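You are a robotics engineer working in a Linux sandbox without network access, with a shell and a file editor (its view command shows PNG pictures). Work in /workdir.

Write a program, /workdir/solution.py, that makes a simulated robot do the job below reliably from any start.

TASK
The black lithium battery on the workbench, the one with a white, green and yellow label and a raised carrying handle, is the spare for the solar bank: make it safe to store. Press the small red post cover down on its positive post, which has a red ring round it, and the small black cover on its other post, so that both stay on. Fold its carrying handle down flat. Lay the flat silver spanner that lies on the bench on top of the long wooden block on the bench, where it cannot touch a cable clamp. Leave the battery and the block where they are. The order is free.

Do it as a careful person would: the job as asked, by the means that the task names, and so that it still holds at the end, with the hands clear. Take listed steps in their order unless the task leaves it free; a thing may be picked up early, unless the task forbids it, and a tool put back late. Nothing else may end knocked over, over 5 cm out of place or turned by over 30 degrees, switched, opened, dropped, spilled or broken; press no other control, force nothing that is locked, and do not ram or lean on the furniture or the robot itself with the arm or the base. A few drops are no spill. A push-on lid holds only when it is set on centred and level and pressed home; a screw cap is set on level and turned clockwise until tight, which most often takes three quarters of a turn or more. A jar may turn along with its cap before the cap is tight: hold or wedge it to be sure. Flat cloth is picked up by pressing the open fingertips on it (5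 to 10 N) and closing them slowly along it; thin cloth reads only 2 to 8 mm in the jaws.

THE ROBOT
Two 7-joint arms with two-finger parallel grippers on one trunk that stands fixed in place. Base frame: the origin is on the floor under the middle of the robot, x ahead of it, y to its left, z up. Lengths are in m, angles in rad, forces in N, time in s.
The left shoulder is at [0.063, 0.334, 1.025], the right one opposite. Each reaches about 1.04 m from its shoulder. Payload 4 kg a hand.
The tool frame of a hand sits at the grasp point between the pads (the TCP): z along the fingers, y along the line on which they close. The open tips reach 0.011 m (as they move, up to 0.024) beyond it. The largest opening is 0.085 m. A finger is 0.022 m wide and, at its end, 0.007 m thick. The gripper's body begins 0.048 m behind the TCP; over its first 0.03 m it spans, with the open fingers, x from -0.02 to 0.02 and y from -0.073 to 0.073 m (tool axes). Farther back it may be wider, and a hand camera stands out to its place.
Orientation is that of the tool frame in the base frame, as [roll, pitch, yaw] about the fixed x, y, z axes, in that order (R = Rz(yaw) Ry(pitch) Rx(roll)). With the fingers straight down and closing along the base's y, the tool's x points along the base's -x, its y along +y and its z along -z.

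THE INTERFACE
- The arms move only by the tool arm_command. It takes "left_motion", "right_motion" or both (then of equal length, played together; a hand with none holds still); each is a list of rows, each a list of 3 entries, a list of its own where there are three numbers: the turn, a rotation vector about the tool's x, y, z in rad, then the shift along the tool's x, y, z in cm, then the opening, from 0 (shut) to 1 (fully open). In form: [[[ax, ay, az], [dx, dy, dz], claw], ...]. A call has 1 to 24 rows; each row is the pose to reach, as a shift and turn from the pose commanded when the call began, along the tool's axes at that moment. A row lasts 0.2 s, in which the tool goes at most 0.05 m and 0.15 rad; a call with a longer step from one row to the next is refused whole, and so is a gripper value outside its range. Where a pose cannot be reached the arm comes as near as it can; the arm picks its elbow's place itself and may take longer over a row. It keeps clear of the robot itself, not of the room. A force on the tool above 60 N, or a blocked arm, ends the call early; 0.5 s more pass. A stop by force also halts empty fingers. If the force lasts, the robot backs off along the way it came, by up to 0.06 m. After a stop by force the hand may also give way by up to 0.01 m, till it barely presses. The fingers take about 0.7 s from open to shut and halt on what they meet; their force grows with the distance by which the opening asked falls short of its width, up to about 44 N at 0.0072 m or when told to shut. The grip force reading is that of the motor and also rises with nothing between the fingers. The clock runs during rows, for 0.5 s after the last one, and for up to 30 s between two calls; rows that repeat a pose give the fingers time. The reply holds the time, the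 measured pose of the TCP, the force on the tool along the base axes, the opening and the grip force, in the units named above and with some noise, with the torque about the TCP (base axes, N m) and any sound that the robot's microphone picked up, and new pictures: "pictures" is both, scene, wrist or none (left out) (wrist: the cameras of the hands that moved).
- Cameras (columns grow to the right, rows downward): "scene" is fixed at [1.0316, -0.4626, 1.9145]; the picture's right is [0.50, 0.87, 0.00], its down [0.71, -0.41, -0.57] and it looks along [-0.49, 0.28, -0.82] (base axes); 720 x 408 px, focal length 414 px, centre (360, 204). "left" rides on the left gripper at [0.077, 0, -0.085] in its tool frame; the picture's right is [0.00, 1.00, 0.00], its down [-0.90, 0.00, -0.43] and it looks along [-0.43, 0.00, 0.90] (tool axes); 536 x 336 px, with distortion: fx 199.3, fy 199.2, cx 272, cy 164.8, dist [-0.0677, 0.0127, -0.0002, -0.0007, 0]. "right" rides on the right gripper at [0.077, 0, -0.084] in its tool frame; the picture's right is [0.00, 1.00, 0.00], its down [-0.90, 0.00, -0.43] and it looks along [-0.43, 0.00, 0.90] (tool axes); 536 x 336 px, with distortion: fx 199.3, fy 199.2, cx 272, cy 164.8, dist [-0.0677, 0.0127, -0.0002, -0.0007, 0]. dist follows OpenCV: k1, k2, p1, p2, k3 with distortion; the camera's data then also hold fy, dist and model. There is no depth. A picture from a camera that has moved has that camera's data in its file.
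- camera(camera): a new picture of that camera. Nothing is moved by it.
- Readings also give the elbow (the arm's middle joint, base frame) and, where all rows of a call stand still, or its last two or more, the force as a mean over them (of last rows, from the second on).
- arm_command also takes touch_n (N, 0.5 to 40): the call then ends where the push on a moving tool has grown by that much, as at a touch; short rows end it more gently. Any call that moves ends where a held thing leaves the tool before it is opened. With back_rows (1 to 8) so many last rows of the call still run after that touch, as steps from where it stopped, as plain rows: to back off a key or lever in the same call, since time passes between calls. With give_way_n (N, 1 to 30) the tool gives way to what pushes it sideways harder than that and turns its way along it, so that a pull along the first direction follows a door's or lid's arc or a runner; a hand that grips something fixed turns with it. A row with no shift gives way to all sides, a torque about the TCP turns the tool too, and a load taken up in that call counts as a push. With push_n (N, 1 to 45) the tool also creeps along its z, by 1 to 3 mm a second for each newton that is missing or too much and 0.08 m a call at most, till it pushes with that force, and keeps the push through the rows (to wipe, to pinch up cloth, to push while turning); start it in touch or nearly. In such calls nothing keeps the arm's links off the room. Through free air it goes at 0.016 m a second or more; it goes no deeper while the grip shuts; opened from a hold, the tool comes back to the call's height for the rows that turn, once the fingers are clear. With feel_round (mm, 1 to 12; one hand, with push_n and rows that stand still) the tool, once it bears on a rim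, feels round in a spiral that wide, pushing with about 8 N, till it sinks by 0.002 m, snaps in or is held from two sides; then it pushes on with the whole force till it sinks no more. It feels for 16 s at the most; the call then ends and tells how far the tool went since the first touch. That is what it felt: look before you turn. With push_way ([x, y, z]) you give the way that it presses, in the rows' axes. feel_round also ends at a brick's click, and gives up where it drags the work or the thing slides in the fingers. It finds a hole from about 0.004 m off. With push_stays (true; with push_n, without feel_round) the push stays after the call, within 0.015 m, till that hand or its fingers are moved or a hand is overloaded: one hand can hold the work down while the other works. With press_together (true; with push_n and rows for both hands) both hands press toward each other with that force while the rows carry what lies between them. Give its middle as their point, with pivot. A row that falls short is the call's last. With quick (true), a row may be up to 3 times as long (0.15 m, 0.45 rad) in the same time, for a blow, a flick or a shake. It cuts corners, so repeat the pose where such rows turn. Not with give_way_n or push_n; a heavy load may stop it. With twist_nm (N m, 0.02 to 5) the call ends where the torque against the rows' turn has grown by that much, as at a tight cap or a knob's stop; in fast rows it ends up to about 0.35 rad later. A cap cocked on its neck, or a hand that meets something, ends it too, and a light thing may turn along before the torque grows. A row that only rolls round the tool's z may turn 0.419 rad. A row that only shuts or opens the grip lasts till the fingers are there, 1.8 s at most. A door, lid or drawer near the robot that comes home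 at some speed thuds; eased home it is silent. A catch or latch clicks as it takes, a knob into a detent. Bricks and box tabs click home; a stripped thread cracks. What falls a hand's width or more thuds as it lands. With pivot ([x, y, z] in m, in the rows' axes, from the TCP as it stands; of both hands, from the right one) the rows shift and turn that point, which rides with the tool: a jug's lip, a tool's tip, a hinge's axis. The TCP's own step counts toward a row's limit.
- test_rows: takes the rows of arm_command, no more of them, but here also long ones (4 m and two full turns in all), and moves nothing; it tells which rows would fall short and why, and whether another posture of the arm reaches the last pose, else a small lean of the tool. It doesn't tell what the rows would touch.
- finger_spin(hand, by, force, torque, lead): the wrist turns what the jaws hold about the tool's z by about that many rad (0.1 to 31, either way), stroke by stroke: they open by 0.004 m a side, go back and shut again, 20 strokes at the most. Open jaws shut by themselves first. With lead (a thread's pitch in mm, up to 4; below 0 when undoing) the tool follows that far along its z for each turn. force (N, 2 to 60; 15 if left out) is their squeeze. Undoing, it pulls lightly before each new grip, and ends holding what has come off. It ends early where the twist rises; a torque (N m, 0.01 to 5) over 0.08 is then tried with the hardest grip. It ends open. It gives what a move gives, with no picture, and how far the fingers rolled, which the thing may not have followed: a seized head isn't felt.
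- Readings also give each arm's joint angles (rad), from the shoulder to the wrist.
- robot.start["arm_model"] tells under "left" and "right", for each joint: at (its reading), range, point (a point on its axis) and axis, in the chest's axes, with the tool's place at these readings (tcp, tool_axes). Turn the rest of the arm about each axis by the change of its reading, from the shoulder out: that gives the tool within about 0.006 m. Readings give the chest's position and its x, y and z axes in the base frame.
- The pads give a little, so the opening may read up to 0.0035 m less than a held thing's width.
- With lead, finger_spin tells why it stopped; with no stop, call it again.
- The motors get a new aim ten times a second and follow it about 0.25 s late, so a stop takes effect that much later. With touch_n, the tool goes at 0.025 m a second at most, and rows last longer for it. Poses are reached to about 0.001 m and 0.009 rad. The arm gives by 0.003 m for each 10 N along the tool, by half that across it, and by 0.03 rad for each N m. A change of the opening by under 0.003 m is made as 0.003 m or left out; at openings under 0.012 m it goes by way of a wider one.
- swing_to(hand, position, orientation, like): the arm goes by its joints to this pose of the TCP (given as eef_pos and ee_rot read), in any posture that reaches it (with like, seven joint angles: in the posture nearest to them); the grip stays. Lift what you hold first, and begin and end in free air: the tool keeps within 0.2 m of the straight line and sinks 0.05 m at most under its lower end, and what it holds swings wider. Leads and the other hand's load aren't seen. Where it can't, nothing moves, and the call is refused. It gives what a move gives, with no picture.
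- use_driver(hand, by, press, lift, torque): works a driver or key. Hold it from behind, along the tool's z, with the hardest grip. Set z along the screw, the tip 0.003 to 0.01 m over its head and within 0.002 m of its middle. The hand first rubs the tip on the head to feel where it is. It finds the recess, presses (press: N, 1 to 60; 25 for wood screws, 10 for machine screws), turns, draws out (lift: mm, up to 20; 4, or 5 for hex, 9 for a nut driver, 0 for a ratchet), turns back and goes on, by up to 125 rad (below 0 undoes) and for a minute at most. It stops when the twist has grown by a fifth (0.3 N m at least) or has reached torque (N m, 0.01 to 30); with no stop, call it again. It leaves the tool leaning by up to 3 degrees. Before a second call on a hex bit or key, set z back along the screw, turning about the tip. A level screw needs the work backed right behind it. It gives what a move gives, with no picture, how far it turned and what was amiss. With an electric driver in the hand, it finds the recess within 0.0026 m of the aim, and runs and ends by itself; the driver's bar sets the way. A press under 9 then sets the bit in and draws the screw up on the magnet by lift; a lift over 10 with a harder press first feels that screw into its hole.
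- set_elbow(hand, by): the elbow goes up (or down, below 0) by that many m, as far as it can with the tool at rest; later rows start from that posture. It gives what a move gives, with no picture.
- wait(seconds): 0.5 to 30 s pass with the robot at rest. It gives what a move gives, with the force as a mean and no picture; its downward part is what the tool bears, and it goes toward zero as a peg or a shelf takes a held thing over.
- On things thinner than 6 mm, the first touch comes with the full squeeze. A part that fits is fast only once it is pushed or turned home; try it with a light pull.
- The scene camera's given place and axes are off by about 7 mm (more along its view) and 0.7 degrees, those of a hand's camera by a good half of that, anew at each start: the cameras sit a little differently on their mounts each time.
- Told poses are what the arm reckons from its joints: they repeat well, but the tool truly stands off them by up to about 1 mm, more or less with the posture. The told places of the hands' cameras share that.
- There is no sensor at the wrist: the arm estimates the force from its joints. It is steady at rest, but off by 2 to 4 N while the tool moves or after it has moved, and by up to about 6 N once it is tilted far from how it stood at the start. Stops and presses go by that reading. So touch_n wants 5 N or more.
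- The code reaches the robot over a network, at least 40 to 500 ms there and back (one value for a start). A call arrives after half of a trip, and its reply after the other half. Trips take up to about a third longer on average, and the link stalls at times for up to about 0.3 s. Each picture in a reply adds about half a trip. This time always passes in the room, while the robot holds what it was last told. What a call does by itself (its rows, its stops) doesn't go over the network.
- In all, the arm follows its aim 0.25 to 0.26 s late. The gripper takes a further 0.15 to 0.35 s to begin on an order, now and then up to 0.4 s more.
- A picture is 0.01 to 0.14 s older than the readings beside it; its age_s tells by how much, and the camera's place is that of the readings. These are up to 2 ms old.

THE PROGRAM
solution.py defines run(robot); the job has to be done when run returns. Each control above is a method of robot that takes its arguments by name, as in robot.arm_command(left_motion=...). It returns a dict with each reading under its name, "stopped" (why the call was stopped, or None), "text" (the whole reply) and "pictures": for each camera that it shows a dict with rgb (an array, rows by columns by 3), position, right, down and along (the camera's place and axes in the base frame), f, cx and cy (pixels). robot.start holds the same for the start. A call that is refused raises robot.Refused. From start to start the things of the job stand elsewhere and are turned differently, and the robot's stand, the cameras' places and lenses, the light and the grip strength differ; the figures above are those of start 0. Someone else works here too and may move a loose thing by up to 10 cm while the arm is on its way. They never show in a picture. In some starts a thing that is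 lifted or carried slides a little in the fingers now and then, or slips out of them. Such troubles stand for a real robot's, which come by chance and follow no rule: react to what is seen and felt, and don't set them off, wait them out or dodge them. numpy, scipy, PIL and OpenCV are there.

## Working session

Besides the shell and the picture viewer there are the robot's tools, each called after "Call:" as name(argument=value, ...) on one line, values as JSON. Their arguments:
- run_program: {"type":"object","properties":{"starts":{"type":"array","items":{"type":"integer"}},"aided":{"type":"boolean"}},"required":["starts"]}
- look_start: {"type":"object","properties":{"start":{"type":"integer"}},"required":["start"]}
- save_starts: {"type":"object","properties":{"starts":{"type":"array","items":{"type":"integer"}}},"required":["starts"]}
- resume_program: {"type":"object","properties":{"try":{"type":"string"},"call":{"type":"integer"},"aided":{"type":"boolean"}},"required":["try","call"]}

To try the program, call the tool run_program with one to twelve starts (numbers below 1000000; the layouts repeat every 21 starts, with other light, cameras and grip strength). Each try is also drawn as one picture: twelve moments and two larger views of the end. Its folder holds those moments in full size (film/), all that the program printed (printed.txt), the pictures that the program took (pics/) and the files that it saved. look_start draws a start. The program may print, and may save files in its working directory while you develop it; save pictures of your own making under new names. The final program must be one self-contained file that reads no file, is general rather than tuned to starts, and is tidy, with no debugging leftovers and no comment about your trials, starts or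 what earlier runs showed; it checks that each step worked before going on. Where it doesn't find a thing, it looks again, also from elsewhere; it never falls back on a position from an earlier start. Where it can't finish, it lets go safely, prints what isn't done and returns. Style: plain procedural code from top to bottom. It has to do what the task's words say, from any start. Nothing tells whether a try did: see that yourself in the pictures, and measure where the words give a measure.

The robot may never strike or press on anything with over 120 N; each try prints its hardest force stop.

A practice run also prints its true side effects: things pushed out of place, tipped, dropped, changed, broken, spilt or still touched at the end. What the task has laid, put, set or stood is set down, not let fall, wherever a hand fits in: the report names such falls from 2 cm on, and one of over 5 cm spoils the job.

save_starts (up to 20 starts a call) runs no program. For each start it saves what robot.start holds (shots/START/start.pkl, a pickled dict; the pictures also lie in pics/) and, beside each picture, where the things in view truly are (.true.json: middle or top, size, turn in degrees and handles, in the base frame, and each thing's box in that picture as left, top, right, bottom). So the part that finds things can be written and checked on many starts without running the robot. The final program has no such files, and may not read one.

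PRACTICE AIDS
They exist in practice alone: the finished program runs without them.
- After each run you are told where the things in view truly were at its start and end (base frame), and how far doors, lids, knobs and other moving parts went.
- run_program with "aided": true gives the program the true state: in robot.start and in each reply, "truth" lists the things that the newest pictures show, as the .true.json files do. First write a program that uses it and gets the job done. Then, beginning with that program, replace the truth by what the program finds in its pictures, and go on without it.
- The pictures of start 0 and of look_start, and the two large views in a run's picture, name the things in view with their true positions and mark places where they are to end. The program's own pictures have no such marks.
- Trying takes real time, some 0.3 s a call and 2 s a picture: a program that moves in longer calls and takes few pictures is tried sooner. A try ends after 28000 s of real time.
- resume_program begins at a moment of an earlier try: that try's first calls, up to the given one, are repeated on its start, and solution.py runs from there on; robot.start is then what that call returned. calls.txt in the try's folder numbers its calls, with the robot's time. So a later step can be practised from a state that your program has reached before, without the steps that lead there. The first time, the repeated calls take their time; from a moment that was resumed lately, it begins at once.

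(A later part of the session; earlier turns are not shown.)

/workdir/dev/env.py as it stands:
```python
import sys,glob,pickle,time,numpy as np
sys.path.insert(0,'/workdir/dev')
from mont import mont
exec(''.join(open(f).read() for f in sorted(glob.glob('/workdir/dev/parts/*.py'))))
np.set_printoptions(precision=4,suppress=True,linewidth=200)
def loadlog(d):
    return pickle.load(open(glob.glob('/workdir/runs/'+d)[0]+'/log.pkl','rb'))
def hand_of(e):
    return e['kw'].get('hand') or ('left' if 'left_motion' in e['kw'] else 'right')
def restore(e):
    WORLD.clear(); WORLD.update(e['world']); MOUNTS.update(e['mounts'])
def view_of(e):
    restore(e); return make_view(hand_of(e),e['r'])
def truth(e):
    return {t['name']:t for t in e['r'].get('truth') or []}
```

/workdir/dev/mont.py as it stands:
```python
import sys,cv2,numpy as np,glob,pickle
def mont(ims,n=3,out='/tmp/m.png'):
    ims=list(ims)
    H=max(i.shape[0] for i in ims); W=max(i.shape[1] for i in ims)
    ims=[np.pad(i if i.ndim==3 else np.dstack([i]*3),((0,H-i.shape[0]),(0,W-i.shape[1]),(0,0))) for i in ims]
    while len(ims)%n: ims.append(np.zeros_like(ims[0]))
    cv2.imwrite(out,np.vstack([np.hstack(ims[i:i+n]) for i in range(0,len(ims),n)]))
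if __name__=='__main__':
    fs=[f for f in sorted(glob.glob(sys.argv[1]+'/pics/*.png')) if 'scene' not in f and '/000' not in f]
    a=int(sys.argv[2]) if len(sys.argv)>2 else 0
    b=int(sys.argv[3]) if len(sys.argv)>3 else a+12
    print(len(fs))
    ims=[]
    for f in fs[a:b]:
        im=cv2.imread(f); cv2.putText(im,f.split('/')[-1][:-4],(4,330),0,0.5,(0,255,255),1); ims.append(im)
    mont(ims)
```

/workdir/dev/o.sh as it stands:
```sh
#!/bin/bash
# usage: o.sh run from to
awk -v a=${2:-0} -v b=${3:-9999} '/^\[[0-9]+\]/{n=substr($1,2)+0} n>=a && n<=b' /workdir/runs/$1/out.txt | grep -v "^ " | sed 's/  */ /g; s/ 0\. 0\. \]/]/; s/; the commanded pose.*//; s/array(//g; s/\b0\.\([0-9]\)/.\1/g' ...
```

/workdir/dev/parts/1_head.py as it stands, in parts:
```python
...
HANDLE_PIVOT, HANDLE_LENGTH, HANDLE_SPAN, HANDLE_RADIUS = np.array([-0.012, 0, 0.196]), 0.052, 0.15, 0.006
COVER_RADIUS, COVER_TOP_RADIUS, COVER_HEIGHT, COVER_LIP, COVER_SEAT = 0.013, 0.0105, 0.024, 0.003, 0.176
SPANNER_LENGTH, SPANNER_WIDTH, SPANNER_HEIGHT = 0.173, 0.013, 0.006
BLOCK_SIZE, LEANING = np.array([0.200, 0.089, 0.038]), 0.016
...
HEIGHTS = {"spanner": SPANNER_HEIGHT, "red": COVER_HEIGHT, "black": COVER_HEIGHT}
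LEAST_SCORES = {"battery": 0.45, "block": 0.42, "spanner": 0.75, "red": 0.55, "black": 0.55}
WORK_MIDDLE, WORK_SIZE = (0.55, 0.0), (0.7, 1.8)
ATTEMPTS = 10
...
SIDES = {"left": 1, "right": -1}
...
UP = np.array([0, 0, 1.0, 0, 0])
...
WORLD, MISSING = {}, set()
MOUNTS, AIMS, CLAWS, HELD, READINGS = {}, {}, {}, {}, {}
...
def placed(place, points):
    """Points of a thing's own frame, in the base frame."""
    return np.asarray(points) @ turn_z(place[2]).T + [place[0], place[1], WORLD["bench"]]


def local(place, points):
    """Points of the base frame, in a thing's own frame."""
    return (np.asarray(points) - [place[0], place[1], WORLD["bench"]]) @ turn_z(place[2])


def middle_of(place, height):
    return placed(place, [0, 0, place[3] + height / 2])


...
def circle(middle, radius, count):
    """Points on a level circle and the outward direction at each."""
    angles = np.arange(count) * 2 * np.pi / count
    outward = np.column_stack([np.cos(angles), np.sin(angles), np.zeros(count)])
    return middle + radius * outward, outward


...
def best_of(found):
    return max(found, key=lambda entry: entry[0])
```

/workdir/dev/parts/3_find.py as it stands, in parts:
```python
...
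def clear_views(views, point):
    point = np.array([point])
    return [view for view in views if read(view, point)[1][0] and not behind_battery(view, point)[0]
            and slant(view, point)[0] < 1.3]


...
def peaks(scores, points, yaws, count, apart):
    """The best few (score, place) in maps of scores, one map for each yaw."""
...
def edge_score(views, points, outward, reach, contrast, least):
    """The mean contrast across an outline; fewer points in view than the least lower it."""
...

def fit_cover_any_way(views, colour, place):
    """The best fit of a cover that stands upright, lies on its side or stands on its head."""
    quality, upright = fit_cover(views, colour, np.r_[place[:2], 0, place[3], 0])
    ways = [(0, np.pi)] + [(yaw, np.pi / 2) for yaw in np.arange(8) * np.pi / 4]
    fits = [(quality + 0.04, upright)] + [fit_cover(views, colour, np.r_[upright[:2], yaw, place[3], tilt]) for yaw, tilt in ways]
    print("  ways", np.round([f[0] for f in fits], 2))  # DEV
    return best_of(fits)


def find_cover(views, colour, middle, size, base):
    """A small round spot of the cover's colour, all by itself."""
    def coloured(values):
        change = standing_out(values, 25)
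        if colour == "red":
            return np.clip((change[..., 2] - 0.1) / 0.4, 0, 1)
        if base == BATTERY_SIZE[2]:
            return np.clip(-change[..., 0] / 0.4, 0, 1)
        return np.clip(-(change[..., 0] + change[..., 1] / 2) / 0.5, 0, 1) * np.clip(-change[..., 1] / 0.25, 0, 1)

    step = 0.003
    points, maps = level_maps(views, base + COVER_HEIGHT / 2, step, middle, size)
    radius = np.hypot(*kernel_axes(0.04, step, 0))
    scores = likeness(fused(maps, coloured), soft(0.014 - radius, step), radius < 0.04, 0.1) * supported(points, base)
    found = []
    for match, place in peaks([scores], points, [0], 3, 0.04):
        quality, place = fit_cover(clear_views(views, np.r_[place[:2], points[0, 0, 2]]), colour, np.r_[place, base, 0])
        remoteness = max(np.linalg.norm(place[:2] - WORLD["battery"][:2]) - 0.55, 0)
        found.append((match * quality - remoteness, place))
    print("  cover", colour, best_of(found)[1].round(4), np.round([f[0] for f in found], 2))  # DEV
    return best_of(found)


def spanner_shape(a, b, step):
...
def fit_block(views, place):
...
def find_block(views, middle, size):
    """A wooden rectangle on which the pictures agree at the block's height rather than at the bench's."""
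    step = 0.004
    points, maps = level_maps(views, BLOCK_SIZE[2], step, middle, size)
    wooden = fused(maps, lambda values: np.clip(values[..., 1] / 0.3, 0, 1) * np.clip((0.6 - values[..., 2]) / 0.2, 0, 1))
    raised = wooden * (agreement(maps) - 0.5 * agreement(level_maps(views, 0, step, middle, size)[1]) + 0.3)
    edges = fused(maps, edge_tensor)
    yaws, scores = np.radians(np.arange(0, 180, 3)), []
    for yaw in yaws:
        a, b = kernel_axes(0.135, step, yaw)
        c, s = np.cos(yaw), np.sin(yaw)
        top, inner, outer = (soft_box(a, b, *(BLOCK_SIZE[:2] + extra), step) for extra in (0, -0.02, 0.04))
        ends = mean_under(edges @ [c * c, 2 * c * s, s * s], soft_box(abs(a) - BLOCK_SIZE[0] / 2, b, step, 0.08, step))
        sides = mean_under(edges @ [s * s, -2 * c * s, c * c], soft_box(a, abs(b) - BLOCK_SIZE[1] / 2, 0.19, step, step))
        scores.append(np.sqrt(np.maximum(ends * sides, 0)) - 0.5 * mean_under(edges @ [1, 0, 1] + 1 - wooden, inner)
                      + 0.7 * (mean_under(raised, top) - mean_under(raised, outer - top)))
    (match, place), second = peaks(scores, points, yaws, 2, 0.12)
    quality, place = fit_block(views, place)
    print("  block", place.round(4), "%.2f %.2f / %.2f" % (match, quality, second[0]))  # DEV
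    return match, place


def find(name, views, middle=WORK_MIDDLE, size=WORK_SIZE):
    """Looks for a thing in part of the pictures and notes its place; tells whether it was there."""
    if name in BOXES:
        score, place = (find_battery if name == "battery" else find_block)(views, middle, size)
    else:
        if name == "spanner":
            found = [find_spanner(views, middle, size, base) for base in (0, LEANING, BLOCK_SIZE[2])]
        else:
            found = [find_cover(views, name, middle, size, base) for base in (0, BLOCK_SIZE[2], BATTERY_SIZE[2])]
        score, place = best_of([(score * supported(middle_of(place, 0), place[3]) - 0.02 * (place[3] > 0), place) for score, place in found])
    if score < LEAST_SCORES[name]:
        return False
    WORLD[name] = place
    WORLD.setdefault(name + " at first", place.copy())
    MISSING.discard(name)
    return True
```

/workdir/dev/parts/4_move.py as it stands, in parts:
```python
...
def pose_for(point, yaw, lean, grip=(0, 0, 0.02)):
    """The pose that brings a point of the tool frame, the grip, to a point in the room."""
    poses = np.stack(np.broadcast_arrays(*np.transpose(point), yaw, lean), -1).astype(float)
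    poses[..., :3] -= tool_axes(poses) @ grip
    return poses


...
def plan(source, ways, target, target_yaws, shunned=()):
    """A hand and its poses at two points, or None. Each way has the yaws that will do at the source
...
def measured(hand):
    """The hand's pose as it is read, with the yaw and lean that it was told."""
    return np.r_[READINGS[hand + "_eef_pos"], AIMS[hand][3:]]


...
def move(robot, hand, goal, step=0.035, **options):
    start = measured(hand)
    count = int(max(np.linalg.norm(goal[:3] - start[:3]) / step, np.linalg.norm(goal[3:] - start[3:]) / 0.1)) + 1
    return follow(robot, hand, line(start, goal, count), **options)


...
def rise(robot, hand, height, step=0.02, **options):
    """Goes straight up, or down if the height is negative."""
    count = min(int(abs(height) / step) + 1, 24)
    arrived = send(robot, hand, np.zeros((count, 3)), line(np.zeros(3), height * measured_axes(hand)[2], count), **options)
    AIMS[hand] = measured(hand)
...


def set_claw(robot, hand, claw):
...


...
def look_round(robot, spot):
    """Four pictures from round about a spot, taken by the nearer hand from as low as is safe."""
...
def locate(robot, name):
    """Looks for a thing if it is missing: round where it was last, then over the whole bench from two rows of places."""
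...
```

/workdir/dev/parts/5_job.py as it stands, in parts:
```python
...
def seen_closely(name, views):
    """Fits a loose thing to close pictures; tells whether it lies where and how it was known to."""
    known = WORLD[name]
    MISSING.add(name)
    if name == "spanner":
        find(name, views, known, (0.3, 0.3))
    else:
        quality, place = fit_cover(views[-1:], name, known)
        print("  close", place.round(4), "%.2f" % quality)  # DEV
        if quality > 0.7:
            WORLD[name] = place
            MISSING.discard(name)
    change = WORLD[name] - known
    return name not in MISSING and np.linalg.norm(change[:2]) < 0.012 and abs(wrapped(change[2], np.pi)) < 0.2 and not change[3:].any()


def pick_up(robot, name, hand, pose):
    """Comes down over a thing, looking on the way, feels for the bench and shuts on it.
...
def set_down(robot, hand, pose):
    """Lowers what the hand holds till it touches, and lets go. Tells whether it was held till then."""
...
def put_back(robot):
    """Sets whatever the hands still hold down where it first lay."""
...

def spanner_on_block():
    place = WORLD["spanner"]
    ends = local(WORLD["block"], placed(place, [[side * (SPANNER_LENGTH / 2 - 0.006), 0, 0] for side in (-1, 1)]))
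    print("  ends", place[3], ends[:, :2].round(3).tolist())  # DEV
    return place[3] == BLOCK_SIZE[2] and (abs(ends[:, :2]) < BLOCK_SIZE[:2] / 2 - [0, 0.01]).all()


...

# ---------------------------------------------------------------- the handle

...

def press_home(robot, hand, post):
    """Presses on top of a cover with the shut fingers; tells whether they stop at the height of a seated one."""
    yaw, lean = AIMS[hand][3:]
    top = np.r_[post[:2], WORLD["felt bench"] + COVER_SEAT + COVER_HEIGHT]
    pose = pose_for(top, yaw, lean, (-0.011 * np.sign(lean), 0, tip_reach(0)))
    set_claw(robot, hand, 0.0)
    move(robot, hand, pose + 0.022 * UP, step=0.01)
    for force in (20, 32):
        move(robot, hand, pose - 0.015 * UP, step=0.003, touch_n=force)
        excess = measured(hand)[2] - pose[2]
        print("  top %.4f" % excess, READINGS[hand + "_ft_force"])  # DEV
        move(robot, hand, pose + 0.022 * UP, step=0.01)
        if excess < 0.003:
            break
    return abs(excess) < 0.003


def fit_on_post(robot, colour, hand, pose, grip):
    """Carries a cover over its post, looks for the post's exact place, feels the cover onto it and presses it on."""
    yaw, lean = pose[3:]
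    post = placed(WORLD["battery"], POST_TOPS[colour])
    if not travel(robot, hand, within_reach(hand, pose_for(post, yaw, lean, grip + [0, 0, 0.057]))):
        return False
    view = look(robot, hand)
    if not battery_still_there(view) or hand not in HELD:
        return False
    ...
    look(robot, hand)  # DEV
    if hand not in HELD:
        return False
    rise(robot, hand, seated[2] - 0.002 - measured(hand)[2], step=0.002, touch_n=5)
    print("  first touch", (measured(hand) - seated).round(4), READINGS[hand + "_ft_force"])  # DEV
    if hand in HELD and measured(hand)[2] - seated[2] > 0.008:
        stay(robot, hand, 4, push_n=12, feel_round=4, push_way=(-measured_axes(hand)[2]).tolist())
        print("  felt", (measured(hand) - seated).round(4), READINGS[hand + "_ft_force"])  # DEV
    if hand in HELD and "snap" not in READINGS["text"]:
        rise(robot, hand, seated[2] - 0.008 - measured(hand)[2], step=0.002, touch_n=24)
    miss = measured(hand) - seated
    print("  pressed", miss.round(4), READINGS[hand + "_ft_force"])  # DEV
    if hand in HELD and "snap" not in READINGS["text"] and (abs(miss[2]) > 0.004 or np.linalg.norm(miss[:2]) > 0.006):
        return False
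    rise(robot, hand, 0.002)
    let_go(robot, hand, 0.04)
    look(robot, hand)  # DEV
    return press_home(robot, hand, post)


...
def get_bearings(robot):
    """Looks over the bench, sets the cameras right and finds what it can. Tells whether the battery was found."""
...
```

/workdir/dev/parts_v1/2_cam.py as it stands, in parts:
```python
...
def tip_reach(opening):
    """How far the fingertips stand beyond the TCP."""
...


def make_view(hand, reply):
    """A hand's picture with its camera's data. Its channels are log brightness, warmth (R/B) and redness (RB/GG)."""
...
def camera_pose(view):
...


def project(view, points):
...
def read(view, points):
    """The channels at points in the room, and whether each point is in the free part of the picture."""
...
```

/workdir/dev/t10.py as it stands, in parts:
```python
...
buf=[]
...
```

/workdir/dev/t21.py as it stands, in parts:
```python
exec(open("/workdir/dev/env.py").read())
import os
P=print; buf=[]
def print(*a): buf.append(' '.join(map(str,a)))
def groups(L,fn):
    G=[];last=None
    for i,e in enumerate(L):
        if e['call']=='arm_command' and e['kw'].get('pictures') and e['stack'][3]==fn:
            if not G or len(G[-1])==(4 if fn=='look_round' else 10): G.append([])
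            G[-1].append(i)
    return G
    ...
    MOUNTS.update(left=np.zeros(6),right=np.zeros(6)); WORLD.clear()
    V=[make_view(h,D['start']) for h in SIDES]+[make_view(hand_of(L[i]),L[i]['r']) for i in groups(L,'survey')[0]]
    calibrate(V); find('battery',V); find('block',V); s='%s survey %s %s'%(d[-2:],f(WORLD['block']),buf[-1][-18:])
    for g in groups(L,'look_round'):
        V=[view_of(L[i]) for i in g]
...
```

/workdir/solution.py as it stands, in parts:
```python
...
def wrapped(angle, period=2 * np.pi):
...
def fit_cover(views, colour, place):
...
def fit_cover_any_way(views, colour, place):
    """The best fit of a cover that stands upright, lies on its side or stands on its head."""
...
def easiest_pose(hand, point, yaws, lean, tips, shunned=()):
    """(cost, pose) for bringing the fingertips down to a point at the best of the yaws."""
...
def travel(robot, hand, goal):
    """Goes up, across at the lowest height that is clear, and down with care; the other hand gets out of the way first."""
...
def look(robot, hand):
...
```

```bash
cd /workdir/dev; python3 - <<'E'
p='parts/3_find.py'; s=open(p).read()
a=s.index('    (match, place), second = peaks'); b=s.index('def find(name')
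s=s[:a]+'''    found = []
    for match, place in peaks(scores, points, yaws, 3, 0.03):
        quality, place = fit_block(clear_views(views, placed(place, [0, 0, BLOCK_SIZE[2]])), place)
        found.append(((match + 2 * quality) / 3, place))
    print("  block", best_of(found)[1].round(4), np.round([f[0] for f in found], 2))  # DEV
    return best_of(found)


'''+s[b:]
open(p,'w').write(s)
s=open('t21.py').read()
s=s.replace("    P(s)","""    V=[make_view(h,D['start']) for h in SIDES]+[make_view(hand_of(L[i]),L[i]['r']) for i in groups(L,'survey')[0]]
    find('block',V,(0.55,T[1]+0.75),(0.7,1.2)); s+=' | none '+buf[-1][-18:]
    P(s)""")
open('t21.py','w').write(s)
E
python3 t21.py '011*'; (python3 t10.py 0 > /tmp/a0 & python3 t10.py 1 > /tmp/a1; wait); cat /tmp/a0 /tmp/a1 | sed 's/  */ /g; s/.*| blo//; s/| spa.* //' | paste - - -
```

```text
22 survey [-1.3  0.9  0.5] ] [0.79 0.54 0.47] | round True [-1.6  0.8  0.6] ] [0.77 0.54 0.5 ] | none ] [0.42 0.44 0.42]
23 survey [-1.6  0.3  0.6] ] [0.76 0.52 0.39] | round True [-0.3 -0.1  0.5] ] [0.83 0.57 0.55] | round True [-0.6  0.1  0.3] ] [0.67 0.75 0.55] | none ] [0.33 0.38 0.52]
30 survey [-0.8 -0.2 -0.2] ] [0.75 0.6  0.44] | round True [-0.3 -1.1 -0.3] ] [0.57 0.72 0.44] | none ] [0.59 0.37 0.5 ]
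33 survey [-0.5  1.5 -0.6] ] [0.7  0.44 0.37] | round True [-1.7  0.2 -0.1] ] [0.7  0.38 0.5 ] | none ] [0.44 0.43 0.37]
38 survey [-3.1  0.8 -0.6] ] [0.7  0.43 0.61] | round True [-1.8  0.3 -0.4] ] [0.51 0.65 0.46] | none ] [0.59 0.58 0.5 ]
39 survey [-0.8 -0.8 -0.6] ] [0.73 0.47 0.64] | round True [-1.6 -1.3 -0.6] ] [0.76 0.51 0.51] | none ] [0.45 0.36 0.39]
 [-1. 1.] [0.75 0.53 15s	 [-1. 0.] [0.78 0.52 16s	 [-2. -0.] [0.79 0.51 17s
 [-0. 0.] [0.69 0.47 16s	 [-1. 1.] [0.74 0.43 16s	 [-2. 1.] [0.7 0.47 17s
 [-0. 1.] [0.71 0.43 17s	 [-0. 3.] [0.74 0.43 18s	 [-2. 2.] [0.76 0.49 18s
 [-0. -1.] [0.73 0.47 17s	 [-1. -1.] [0.77 0.48 15s	 [-1. 1.] [0.79 0.54 15s
 [-2. 1.] [0.7 0.46 15s	 [-1. 2.] [0.8 0.52 16s	 [-2. 1.] [0.74 0.43 17s
 [-1. -0.] [0.74 0.55 16s	 [-1. 1.] [0.67 0.43 17s	 [-1. -0.] [0.69 0.38 18s
 [-1. 2.] [0.69 0.49 16s	 [-2. 1.] [0.69 0.55 15s	 [1. 0.] [0.75 0.48 17s
```

```bash
cd /workdir/dev; python3 - <<'E'
p='parts/3_find.py'; s=open(p).read()
s=s.replace("found.append(((match + 2 * quality) / 3, place))","found.append(((match + quality) / 2, place))")
open(p,'w').write(s)
p='parts/1_head.py'; s=open(p).read()
s=s.replace('"block": 0.42','"block": 0.55')
open(p,'w').write(s)
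p='parts/5_job.py'; s=open(p).read()
a=s.index('def spanner_on_block'); b=s.index('# ---------------------------------------------------------------- the handle')
s=s[:a]+'''def spanner_on_block(robot):
    """Looks at the block; tells whether the spanner lies on its top from end to end."""
    views = look_round(robot, WORLD["block"])
    MISSING.update(("block", "spanner"))
    if not find("block", views, WORLD["block"], (0.4, 0.4)) or not find("spanner", views, WORLD["block"], (0.4, 0.4)):
        return False
    ends = local(WORLD["block"], placed(WORLD["spanner"], [[side * (SPANNER_LENGTH / 2 - 0.006), 0, 0] for side in (-1, 1)]))
    print("  ends", WORLD["spanner"][3], ends[:, :2].round(3).tolist())  # DEV
    return WORLD["spanner"][3] == BLOCK_SIZE[2] and (abs(ends[:, :2]) < BLOCK_SIZE[:2] / 2 - [0, 0.01]).all()


def move_spanner(robot):
    either_way = np.array([0, np.pi])
    for _ in range(ATTEMPTS):
        if not locate(robot, "block") or not locate(robot, "spanner"):
            return False
        goal = np.r_[WORLD["block"][:2], WORLD["felt bench"] + BLOCK_SIZE[2] + SPANNER_HEIGHT / 2]
        chosen = plan(middle_of(WORLD["spanner"], SPANNER_HEIGHT), [(WORLD["spanner"][2] + either_way, 0)],
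                      goal, WORLD["block"][2] + either_way)
        if chosen is None:
            return False
        hand, source, target = chosen
        grip = pick_up(robot, "spanner", hand, source)
        if grip is not None and set_down(robot, hand, pose_for(goal, *target[3:], grip)) and spanner_on_block(robot):
            return True
        if hand in HELD:
            MISSING.add("block")
            put_back(robot)
    return False


'''+s[b:]
a=s.index('def press_home'); b=s.index('def fit_on_post')
s=s[:a]+'''def snapped():
    return "snap" in READINGS["text"]


def press_home(robot, hand, post, fast):
    """Presses on top of a cover with the shut fingers, and harder if it is too high or hasn't snapped on yet.
    Tells whether they stop at the height of a seated cover."""
    yaw, lean = AIMS[hand][3:]
    top = np.r_[post[:2], WORLD["felt bench"] + COVER_SEAT + COVER_HEIGHT]
    pose = pose_for(top, yaw, lean, (-0.011 * np.sign(lean), 0, tip_reach(0)))
    set_claw(robot, hand, 0.0)
    move(robot, hand, pose + 0.022 * UP, step=0.01)
    for force in (24, 36):
        move(robot, hand, pose - 0.02 * UP, step=0.003, touch_n=force)
        excess, fast = measured(hand)[2] - pose[2], fast or snapped()
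        print("  top %.4f" % excess, READINGS[hand + "_ft_force"])  # DEV
        move(robot, hand, pose + 0.022 * UP, step=0.01)
        if excess < -0.004 or fast and excess < 0.003:
            break
    return -0.004 <= excess < 0.003


'''+s[b:]
s=s.replace('''    if hand in HELD and "snap" not in READINGS["text"]:
        rise(robot, hand, seated[2] - 0.008 - measured(hand)[2], step=0.002, touch_n=24)
    miss = measured(hand) - seated
''','''    if hand in HELD and not snapped():
        rise(robot, hand, seated[2] - 0.01 - measured(hand)[2], step=0.002, touch_n=24)
    miss, fast = measured(hand) - seated, snapped()
''')
s=s.replace('''    if hand in HELD and "snap" not in READINGS["text"] and (abs(miss[2]) > 0.004 or np.linalg.norm(miss[:2]) > 0.006):''','''    if hand in HELD and not fast and (not -0.004 < miss[2] < 0.008 or np.linalg.norm(miss[:2]) > 0.006):''')
s=s.replace("return press_home(robot, hand, post)","return press_home(robot, hand, post, fast)")
open(p,'w').write(s)
E
python3 t21.py '011*'; grep -h " top \|pressed\|snap" ../runs/011*/out.txt | sed 's/  */ /g; s/ 0\. 0\. \]/]/' | cut -c1-70 | paste - - - ; ./o.sh 011_start23 44 50; ./o.sh 011_start23 110 160
```

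```text
22 survey [-1.3  0.9  0.5] ] [0.78 0.52 0.46] | round True [-1.6  0.8  0.6] ] [0.7  0.5  0.46] | none ] [0.4  0.42 0.4 ]
23 survey [-1.6  0.3  0.6] ] [0.74 0.49 0.37] | round True [-0.3 -0.1  0.5] ] [0.8  0.55 0.53] | round True [-0.6  0.1  0.3] ] [0.64 0.69 0.49] | none ] [0.32 0.35 0.45]
30 survey [-0.8 -0.2 -0.2] ] [0.73 0.55 0.42] | round True [-0.3 -1.1 -0.3] ] [0.55 0.65 0.41] | none ] [0.54 0.36 0.45]
33 survey [-0.5  1.5 -0.6] ] [0.68 0.43 0.38] | round True [-1.7  0.2 -0.1] ] [0.63 0.35 0.43] | none ] [0.43 0.42 0.37]
38 survey [-3.1  0.8 -0.6] ] [0.68 0.42 0.55] | round True [-1.8  0.3 -0.4] ] [0.48 0.57 0.42] | none ] [0.54 0.52 0.44]
39 survey [-0.8 -0.8 -0.6] ] [0.72 0.45 0.56] | round True [-1.6 -1.3 -0.6] ] [0.7  0.47 0.46] | none ] [0.41 0.34 0.35]
[111] pressed [ 0.0012 -0.0001 0.0005] [-1.7, 2.5, 17.5]	[118] TEXT heard: snap	[118] top -0.0000 [-2.2, 4.5, 1.3]
[143] pressed [0.0003 0.0005 0.0007] [-2.4, -1.5, 12.8]	[150] TEXT heard: snap	[150] top -0.0009 [-2.5, -1.3, 17.6]
[156] pressed [ 0.0004 -0. 0.0028] [1.7, -2.3, -1.2]	[163] TEXT heard: snap	[163] top -0.0012 [0.3, -1.1, 2.3]
[187] pressed [-0. 0.0006 0.0012] [0.7, 0.1, 13.4]	[194] TEXT heard: snap	[194] top -0.0000 [0.7, 0.0, 0.4]
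[112] TEXT heard: snap	[112] pressed [ 0.0004 0.0005 -0.0004] [-2.8, -2.0, 15.3]	[119] top -0.0004 [-2.7, -0.7, 4.1]
[143] TEXT heard: snap	[143] pressed [0.0018 0.0006 0.0003] [-7.5, 1.6, 18.9]	[150] top -0.0002 [-1.5, -2.1, 2.7]
[107] TEXT heard: snap	[107] pressed [ 0.0017 -0.0007 -0.0004] [2.5, 0.7, 17.5]	[114] top -0.0004 [1.6, 0.0, 2.2]
[140] TEXT heard: snap	[140] pressed [ 0.0007 0.0001 -0.0004] [-1.0, -2.4, 17.9]	[147] top -0.0002 [-0.9, -1.2, 2.6]
[85] TEXT heard: snap	[85] pressed [ 0.0006 0.0008 -0.0004] [-0.3, 2.5, 15.7]	[92] top -0.0002 [-1.0, 0.3, 2.3]
[113] TEXT heard: snap	[113] pressed [-0.0002 0.0022 -0.0002] [-0.5, -1.3, 1.6]	[120] top -0.0006 [-0.3, 0.4, 3.1]
[86] pressed [-0. 0.0006 0.0008] [-1.2, 1.1, 15.6]	[93] TEXT heard: snap	[93] top -0.0004 [-1.6, 1.3, 1.1]
[115] TEXT heard: snap	[115] pressed [0.0004 0.001 0.0027] [1.1, 1.6, 15.4]	[122] top -0.0005 [-0.9, 0.8, 2.0]
[45] STOP stopped in row 3 (right hand): the held thing left the tool
[111] STOP stopped in row 6 (left hand): the held thing left the tool
[111] TEXT heard: thud
[120] cover black [.5301 .3419 0.] [.6 .13 .19]
[120] cover black [.2649 .0074 0. .038 0. ] [-0. -0. 0.]
[120] cover black [.4819 .0237 0. .19 0. ] [.12 .16 .31]
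[120] plan -1.68 ['left', [ .53, .36, .85, -1.57, .9 ]), [ .49, .28, 1.03, -.17, .9 ])]
[125] close [.5304 .3419 0.] .77
[127] close [.5306 .3422 0.] .60
[137] cover black [.5301 .3423 0.] [.58 .27 .15]
[137] cover black [.2804 .0419 0. .038 0. ] [-0. -0. 0.]
[137] cover black [.5308 .0582 0. .19 0. ] [.23 .15 .12]
[137] plan -2.63 ['left', [ .52, .36, .85, -1.05, .9 ]), [ .49, .28, 1.03, -.17, .9 ])]
[142] close [.5297 .3422 0.] .75
[144] close [.5297 .3424 0.] .71
[146] touch True .8200 [ .0008 .0003 -.0044]
[148] grip [-.0035 0. .0229]
[152] battery close [-.4 -.3 -4.8] .50
[152] post [ .8 -.6] .41
[155] first touch [-.0006 .0002 .0055] [-.4, .0, -2.4]
[156] pressed [ .0004 -0. .0028] [1.7, -2.3, -1.2]
```

```bash
cd /workdir/dev; cat > exp1.py <<'E'


# EXPERIMENT: tip the covers over on purpose, to get pictures of them
def _tip(robot, colour, yaws):
    first = WORLD[colour + " at first"]
    chosen = plan(middle_of(WORLD[colour], COVER_HEIGHT), [(yaws, 1.3)], middle_of(first, COVER_HEIGHT), np.radians(np.arange(0, 360, 10)))
    if chosen is None: print("no plan"); return None
    hand, source, target = chosen
    grip = pick_up(robot, colour, hand, source)
    if grip is None: print("no grip"); return None
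    set_down(robot, hand, pose_for(middle_of(first, COVER_HEIGHT), *target[3:], grip))
    return target[3]
def _run(robot):
    get_bearings(robot)
    for colour in ("black", "red"):
        yaw = _tip(robot, colour, np.radians(np.arange(0, 360, 10)))
        if yaw is None: continue
        for again in (0, 1):
            views = look_round(robot, WORLD[colour])
            find(colour, views, WORLD[colour], (0.3, 0.3))
            hand = "left" if WORLD[colour][1] > 0 else "right"
            for lean in (0.3, -0.3):
                c = easiest_pose(hand, middle_of(WORLD[colour], COVER_HEIGHT), np.radians(np.arange(0, 360, 10)), lean, True)
                if np.isfinite(c[0]):
                    travel(robot, hand, c[1] + 0.06 * UP); views.append(look(robot, hand))
            q, p = fit_cover_any_way(views, colour, WORLD[colour])
            print(colour, "again", again, "yaw %.2f" % wrapped(yaw + np.pi), p.round(3), "%.2f" % q, [(t["centre"], t["tilt"]) for t in READINGS["truth"] if colour + " post" in t["name"]])
            if again: break
            if p[4] != np.pi / 2: p = fit_cover(views, colour, np.r_[p[:2], yaw + np.pi, 0, np.pi / 2])[1]
            if np.cos(p[2] - yaw) > 0: p[2] += np.pi
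            WORLD[colour] = p
            if _tip(robot, colour, [p[2] + np.pi]) is None: break
E
sed -i 's/if quality > 0.7:/if quality > 0.55:/' parts/5_job.py
cat > build.py <<'E'
import sys,glob
src=''.join(open(f).read() for f in sorted(glob.glob('/workdir/dev/parts/*.py')))
if sys.argv[1]=='dev':
    src+=open('/workdir/dev/wrap.py').read()
    for f in sys.argv[2:]: src+=open('/workdir/dev/'+f).read()
else:
    src=''.join(l for l in src.splitlines(True) if not l.rstrip().endswith('# DEV'))
compile(src,'solution.py','exec')
open('/workdir/solution.py','w').write(src)
print(len(src.splitlines()),'lines')
E
python3 build.py dev exp1.py
```

```text
1202 lines
```

Call:
run_program(starts=[22,24], aided=true)

```text
start 22: the program ran to its end; ended at 245 s after 109 calls; force stops 0; side effects: lithium red cover tipped; lithium black cover tipped; picture: runs/012_start22/film.png
truly, at the start (base frame, m): lithium battery middle [0.592, 0.209, 0.917], turned 178.0 degrees; handle of battery zero four two one middle [0.604, 0.208, 1.056], turned to 90.0 degrees (shut 0.0, open 92.0); spanner middle [0.588, -0.203, 0.823], turned 6.0 degrees; long wood block middle [0.573, -0.419, 0.839], turned 7.0 degrees; gauge button of battery zero four two one middle [0.541, 0.175, 1.012], slid to -0.0 (shut 0.0, open 0.002)
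truly, at the end (base frame, m): lithium battery middle [0.592, 0.209, 0.917], turned 178.0 degrees; handle of battery zero four two one middle [0.604, 0.208, 1.056], turned to 90.0 degrees (shut 0.0, open 92.0); spanner middle [0.588, -0.203, 0.823], turned 6.0 degrees; long wood block middle [0.573, -0.419, 0.839], turned 7.0 degrees; red post cover middle [0.637, -0.116, 0.832], turned -73.0 degrees; right red link clamp middle [0.765, -0.111, 0.827], turned 90.0 degrees; wing nut of the black inverter clamp middle [0.773, -0.2, 0.827], turned to 0.0 degrees (shut 0.0, open 180.0); black inverter clamp middle [0.79, -0.229, 0.827], turned -90.0 degrees; right bench drawer middle [0.691, -0.237, 0.701], slid to 0.0 (shut 0.0, open 0.36); red link cable middle [0.773, 0.14, 0.826]; red meter probe middle [0.929, -0.039, 0.828], turned -36.0 degrees; gauge button of battery zero four two one middle [0.541, 0.175, 1.012], slid to -0.0 (shut 0.0, open 0.002); black link cable middle [0.843, 0.14, 0.826]; black meter clip middle [1.01, -0.066, 0.827], turned 90.0 degrees; red inverter lead middle [1.016, -0.213, 0.827]; black inverter lead middle [0.942, -0.411, 0.826]
truly, parts that move: handle of battery zero four two one turns from 0 (shut) to 92 (open) degrees: 90 at the start, 90 to 90 on the way, 90 at the end; gauge button of battery zero four two one slides from 0 (shut) to 2 (open) mm: -0 at the start, -0 to -0 on the way, -0 at the end; wing nut of the left red link clamp turns from 0 (shut) to 180 (open) degrees: 0 at the start, 0 to 0 on the way, 0 at the end; multimeter dial turns from -50 (shut) to 50 (open) degrees: 0 at the start, 0 to 0 on the way, 0 at the end; wing nut of the left black link clamp turns from 0 (shut) to 180 (open) degrees: 0 at the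 start, 0 to 0 on the way, 0 at the end; wing nut of the black inverter clamp turns from 0 (shut) to 180 (open) degrees: 0 at the start, 0 to 0 on the way, 0 at the end; middle bench drawer slides from 0 (shut) to 360 (open) mm: 0 at the start, 0 to 0 on the way, 0 at the end; wing nut of the right red link clamp turns from 0 (shut) to 180 (open) degrees: -0 at the start, -0 to -0 on the way, -0 at the end
black again 0 yaw 2.62 [0.626 0.453 2.668 0.    1.571] 0.86 [([0.626, 0.453, 0.832], 91)]
no plan
red again 0 yaw -2.79 [ 0.637 -0.116  3.499  0.     1.571] 0.90 [([0.637, -0.116, 0.832], 91)]
no plan
calls 109 slips 0

start 24: the program ran to its end; ended at 344 s after 175 calls; force stops 0; side effects: lithium red cover tipped; lithium black cover tipped; picture: runs/012_start24/film.png
truly, at the start (base frame, m): lithium battery middle [0.56, 0.15, 0.917], turned 180.0 degrees; handle of battery zero four two one middle [0.572, 0.15, 1.056], turned to 90.0 degrees (shut 0.0, open 92.0); spanner middle [0.475, -0.198, 0.823], turned 97.0 degrees; long wood block middle [0.575, -0.482, 0.839], turned 117.0 degrees; gauge button of battery zero four two one middle [0.51, 0.114, 1.012], slid to -0.0 (shut 0.0, open 0.002)
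truly, at the end (base frame, m): lithium battery middle [0.56, 0.15, 0.917], turned 180.0 degrees; handle of battery zero four two one middle [0.572, 0.15, 1.056], turned to 90.0 degrees (shut 0.0, open 92.0); spanner middle [0.475, -0.198, 0.823], turned 97.0 degrees; long wood block middle [0.575, -0.482, 0.839], turned 117.0 degrees; red post cover middle [0.587, -0.12, 0.832], turned -93.0 degrees; right bench drawer middle [0.641, -0.237, 0.701], slid to 0.0 (shut 0.0, open 0.36); red link cable middle [0.723, 0.14, 0.826]; red meter probe middle [0.879, -0.039, 0.828], turned -36.0 degrees; black link cable middle [0.793, 0.14, 0.826]; black meter clip middle [0.96, -0.066, 0.827], turned 90.0 degrees; black post cover middle [0.576, 0.45, 0.832], turned -57.0 degrees; black inverter lead middle [0.892, -0.411, 0.826]
truly, parts that move: handle of battery zero four two one turns from 0 (shut) to 92 (open) degrees: 90 at the start, 90 to 90 on the way, 90 at the end; gauge button of battery zero four two one slides from 0 (shut) to 2 (open) mm: -0 at the start, -0 to -0 on the way, -0 at the end; wing nut of the left red link clamp turns from 0 (shut) to 180 (open) degrees: 0 at the start, 0 to 0 on the way, 0 at the end; multimeter dial turns from -50 (shut) to 50 (open) degrees: 0 at the start, 0 to 0 on the way, 0 at the end; wing nut of the left black link clamp turns from 0 (shut) to 180 (open) degrees: 0 at the start, 0 to 0 on the way, 0 at the end; wing nut of the black inverter clamp turns from 0 (shut) to 180 (open) degrees: 0 at the start, 0 to 0 on the way, 0 at the end; wing nut of the right red link clamp turns from 0 (shut) to 180 (open) degrees: -0 at the start, -0 to -0 on the way, -0 at the end; middle bench drawer slides from 0 (shut) to 360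 (open) mm: 0 at the start, 0 to 0 on the way, 0 at the end
black again 0 yaw -2.97 [0.574 0.45  3.323 0.    1.571] 0.89 [([0.575, 0.449, 0.832], 91)]
black again 1 yaw -2.97 [0.575 0.451 0.    0.    0.   ] 0.80 [([0.576, 0.45, 0.832], 180)]
red again 0 yaw -2.79 [ 0.585 -0.12   3.475  0.     1.571] 0.86 [([0.586, -0.12, 0.832], 91)]
red again 1 yaw -2.79 [ 0.586 -0.121  0.     0.     3.142] 0.86 [([0.587, -0.12, 0.832], 180)]
calls 175 slips 0
```

```bash
cd /workdir/dev; cat > t22.py <<'E'
exec(open("/workdir/dev/env.py").read())
L=loadlog(sys.argv[1])['log']
ims=[]
for i,e in enumerate(L):
    if e['call']=='arm_command' and e['kw'].get('pictures') and e['stack'][3] in ('look_round','_run'):
        v=view_of(e)
        for k,t in truth(e).items():
            if 'cover' in k and t['tilt']>45 and np.linalg.norm(np.array(t['centre'])[:2]-v['tcp'][:2])<0.2:
                p=np.array(t['centre']); c=project(v,p).round().astype(int); R=int(0.026*199/np.linalg.norm(camera_pose(v)[0]-p))
                im=cv2.copyMakeBorder(v['rgb'],R,R,R,R,0)[c[1]:c[1]+2*R,c[0]:c[0]+2*R,::-1]
                im=cv2.resize((255*(im/255.)**0.6).astype(np.uint8),(240,240),interpolation=cv2.INTER_CUBIC)
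                cv2.putText(im,str(i),(4,16),0,0.6,(0,255,255),2); ims.append(im)
mont(ims,6)
E
python3 t22.py 012_start24; grep "ways\|cover .*0\.    0\.  " ../runs/012_start24/out.txt | cut -c1-120
```

```text
[64]   ways [0.84 0.75 0.76 0.76 0.76 0.89 0.89 0.77 0.77 0.77]
[102]   ways [0.8  0.8  0.66 0.63 0.62 0.64 0.64 0.64 0.64 0.66]
[139]   ways [0.83 0.78 0.77 0.77 0.76 0.76 0.86 0.86 0.79 0.79]
[175]   ways [0.77 0.86 0.67 0.65 0.65 0.67 0.67 0.66 0.66 0.67]
```

View /tmp/m.png

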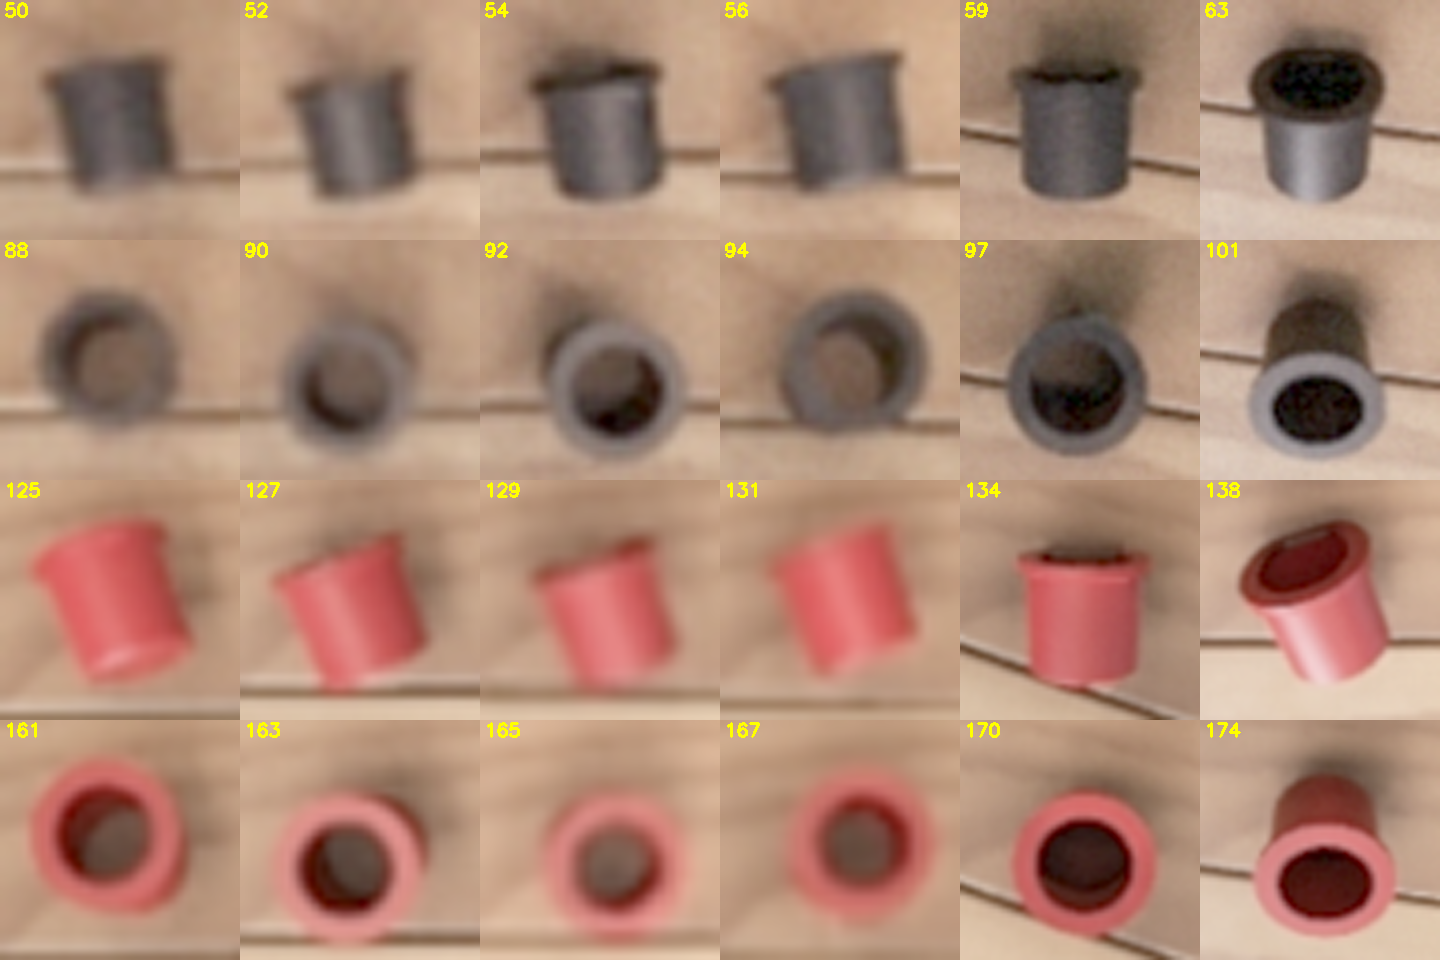

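```bash
cd /workdir/dev; python3 - <<'E'
p='parts/3_find.py'; s=open(p).read()
a=s.index('def fit_cover_any_way'); b=s.index('def find_cover')
s=s[:a]+'''def fit_cover_any_way(views, colour, place):
    """The best fit of a cover that stands, on its head if its dark mouth shows on top, or that lies on its side."""
    quality, place = fit_cover(views, colour, place)
    mouth = edge_score(views, *circle(middle_of(place, 2 * COVER_HEIGHT), COVER_MOUTH, 16), 0.002, lambda change: -3 * change[:, 0], 16)
    if mouth > 0.2:
        quality, place = fit_cover(views, colour, np.r_[place[:4], np.pi])
    fits = [fit_cover(views, colour, np.r_[place[:2], yaw, place[3], np.pi / 2]) for yaw in np.arange(8) * np.pi / 4 if quality > 0.4]
    print("  ways %.2f %.2f" % (mouth, quality), np.round([f[0] for f in fits], 2))  # DEV
    return best_of([(quality, place)] + [(score - 0.02, lying) for score, lying in fits])


'''+s[b:]
s=s.replace("quality, place = fit_cover(clear_views(","quality, place = fit_cover_any_way(clear_views(")
open(p,'w').write(s)
p='parts/1_head.py'; s=open(p).read()
s=s.replace("COVER_RADIUS, COVER_TOP_RADIUS, COVER_HEIGHT, COVER_LIP, COVER_SEAT = 0.013, 0.0105, 0.024, 0.003, 0.176",
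"COVER_RADIUS, COVER_TOP_RADIUS, COVER_MOUTH = 0.013, 0.0107, 0.0087\nCOVER_HEIGHT, COVER_LIP, COVER_SEAT = 0.024, 0.003, 0.176")
open(p,'w').write(s)
E
cat > t23.py <<'E'
exec(open("/workdir/dev/env.py").read())
import os
P=print; buf=[]
def print(*a): buf.append(' '.join(map(str,a)))
def groups(L,fn):
    G=[]
    for i,e in enumerate(L):
        if e['call']=='arm_command' and e['kw'].get('pictures') and e['stack'][3]==fn:
            if not G or len(G[-1])==(4 if fn=='look_round' else 10): G.append([])
            G[-1].append(i)
    return G
for pat in sys.argv[1:]:
  for d in sorted(glob.glob('/workdir/runs/'+pat)):
    L=loadlog(os.path.basename(d))['log']
    for g in groups(L,'look_round'):
        if 'move_spanner' in L[g[0]]['stack']: continue
        V=[view_of(L[i]) for i in g]
        T={}
        for i in g: T.update(truth(L[i]))
        c=np.mean([v['tcp'] for v in V],0)
        C=[(k,t) for k,t in T.items() if 'cover' in k]
        if not C: continue
        k,t=min(C,key=lambda kt:np.linalg.norm(np.array(kt[1]['centre'])[:2]-c[:2]))
        col=k.split()[0]; buf.clear(); t0=time.time()
        ok=find(col,V,c+[0.03,0,0],(0.5,0.6))
        w=WORLD[col]
        P(d[-11:],g[0],col,'true z %.3f tilt'%t['centre'][2],t['tilt'],ok,((w[:2]-t['centre'][:2])*1e3).round(),w[2:].round(2),'%.0fs'%(time.time()-t0),[b.split('] ')[-1] for b in buf if 'cover' in b], buf[0][7:])
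E
python3 t23.py '012*' '011*'
```

```text
012_start22 55 black true z 0.832 tilt 91 True [ 1. -0.] [2.66 0.   1.57] 2s ['[0.76 0.33 0.19]', '[0. 0. 0.]', '[0.25 0.43 0.07]'] 0.02 0.85 [0.8  0.84 0.84 0.89 0.89 0.85 0.85 0.8 ]
012_start22 95 red true z 0.832 tilt 91 True [0. 0.] [0. 0. 0.] 2s ['[0.78 0.3  0.14]', '[-0.07 -0.09 -0.08]', '[0.15 0.05 0.04]'] -0.06 0.91 [0.87 0.87 0.87 0.87 0.92 0.92 0.87 0.87]
012_start24 50 black true z 0.832 tilt 91 True [-1.  2.] [3.32 0.   1.57] 2s ['[0.72 0.31 0.17]', '[-0.  0. -0.]', '[0.2  0.42 0.13]'] 0.10 0.82 [0.83 0.83 0.84 0.58 0.9  0.9  0.84 0.84]
012_start24 88 black true z 0.832 tilt 180 True [-1.  1.] [0.   0.   3.14] 3s ['[0.61 0.19 0.27]', '[-0.  0.  0.]', '[0.38 0.41 0.08]'] 0.67 0.84 [0.66 0.67 0.68 0.68 0.68 0.67 0.67 0.66]
012_start24 125 red true z 0.832 tilt 91 True [-1.  0.] [3.49 0.   1.57] 2s ['[0.76 0.29 0.16]', '[-0.01  0.    0.  ]', '[0.05 0.02 0.02]'] -0.08 0.89 [0.85 0.85 0.85 0.86 0.91 0.91 0.86 0.86]
012_start24 161 red true z 0.832 tilt 180 True [-2. -0.] [0.   0.   3.14] 2s ['[0.71 0.28 0.16]', '[-0.01 -0.02 -0.07]', '[0.05 0.02 0.01]'] 0.97 0.87 [0.69 0.7  0.7  0.68 0.68 0.69 0.69 0.69]
011_start23 113 black true z 0.832 tilt 0 True [0. 0.] [0. 0. 0.] 2s ['[0.6  0.13 0.17]', '[0. 0. 0.]', '[0.12 0.16 0.45]'] -0.03 0.78 [0.57 0.57 0.57 0.59 0.59 0.57 0.57 0.57]
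011_start23 130 black true z 0.832 tilt 0 True [0. 0.] [0. 0. 0.] 1s ['[0.58 0.24 0.15]', '[-0. -0.  0.]', '[0.47 0.15 0.12]'] 0.00 0.76 [0.58 0.6  0.6  0.59 0.59 0.6  0.6  0.58]
011_start33 78 black true z 0.832 tilt 0 True [-1. -1.] [0. 0. 0.] 2s ['[0.71 0.15 0.2 ]', '[ 0.  0. -0.]', '[0.35 0.03 0.25]'] -0.18 0.84 [0.63 0.66 0.65 0.63 0.64 0.63 0.65 0.66]
```

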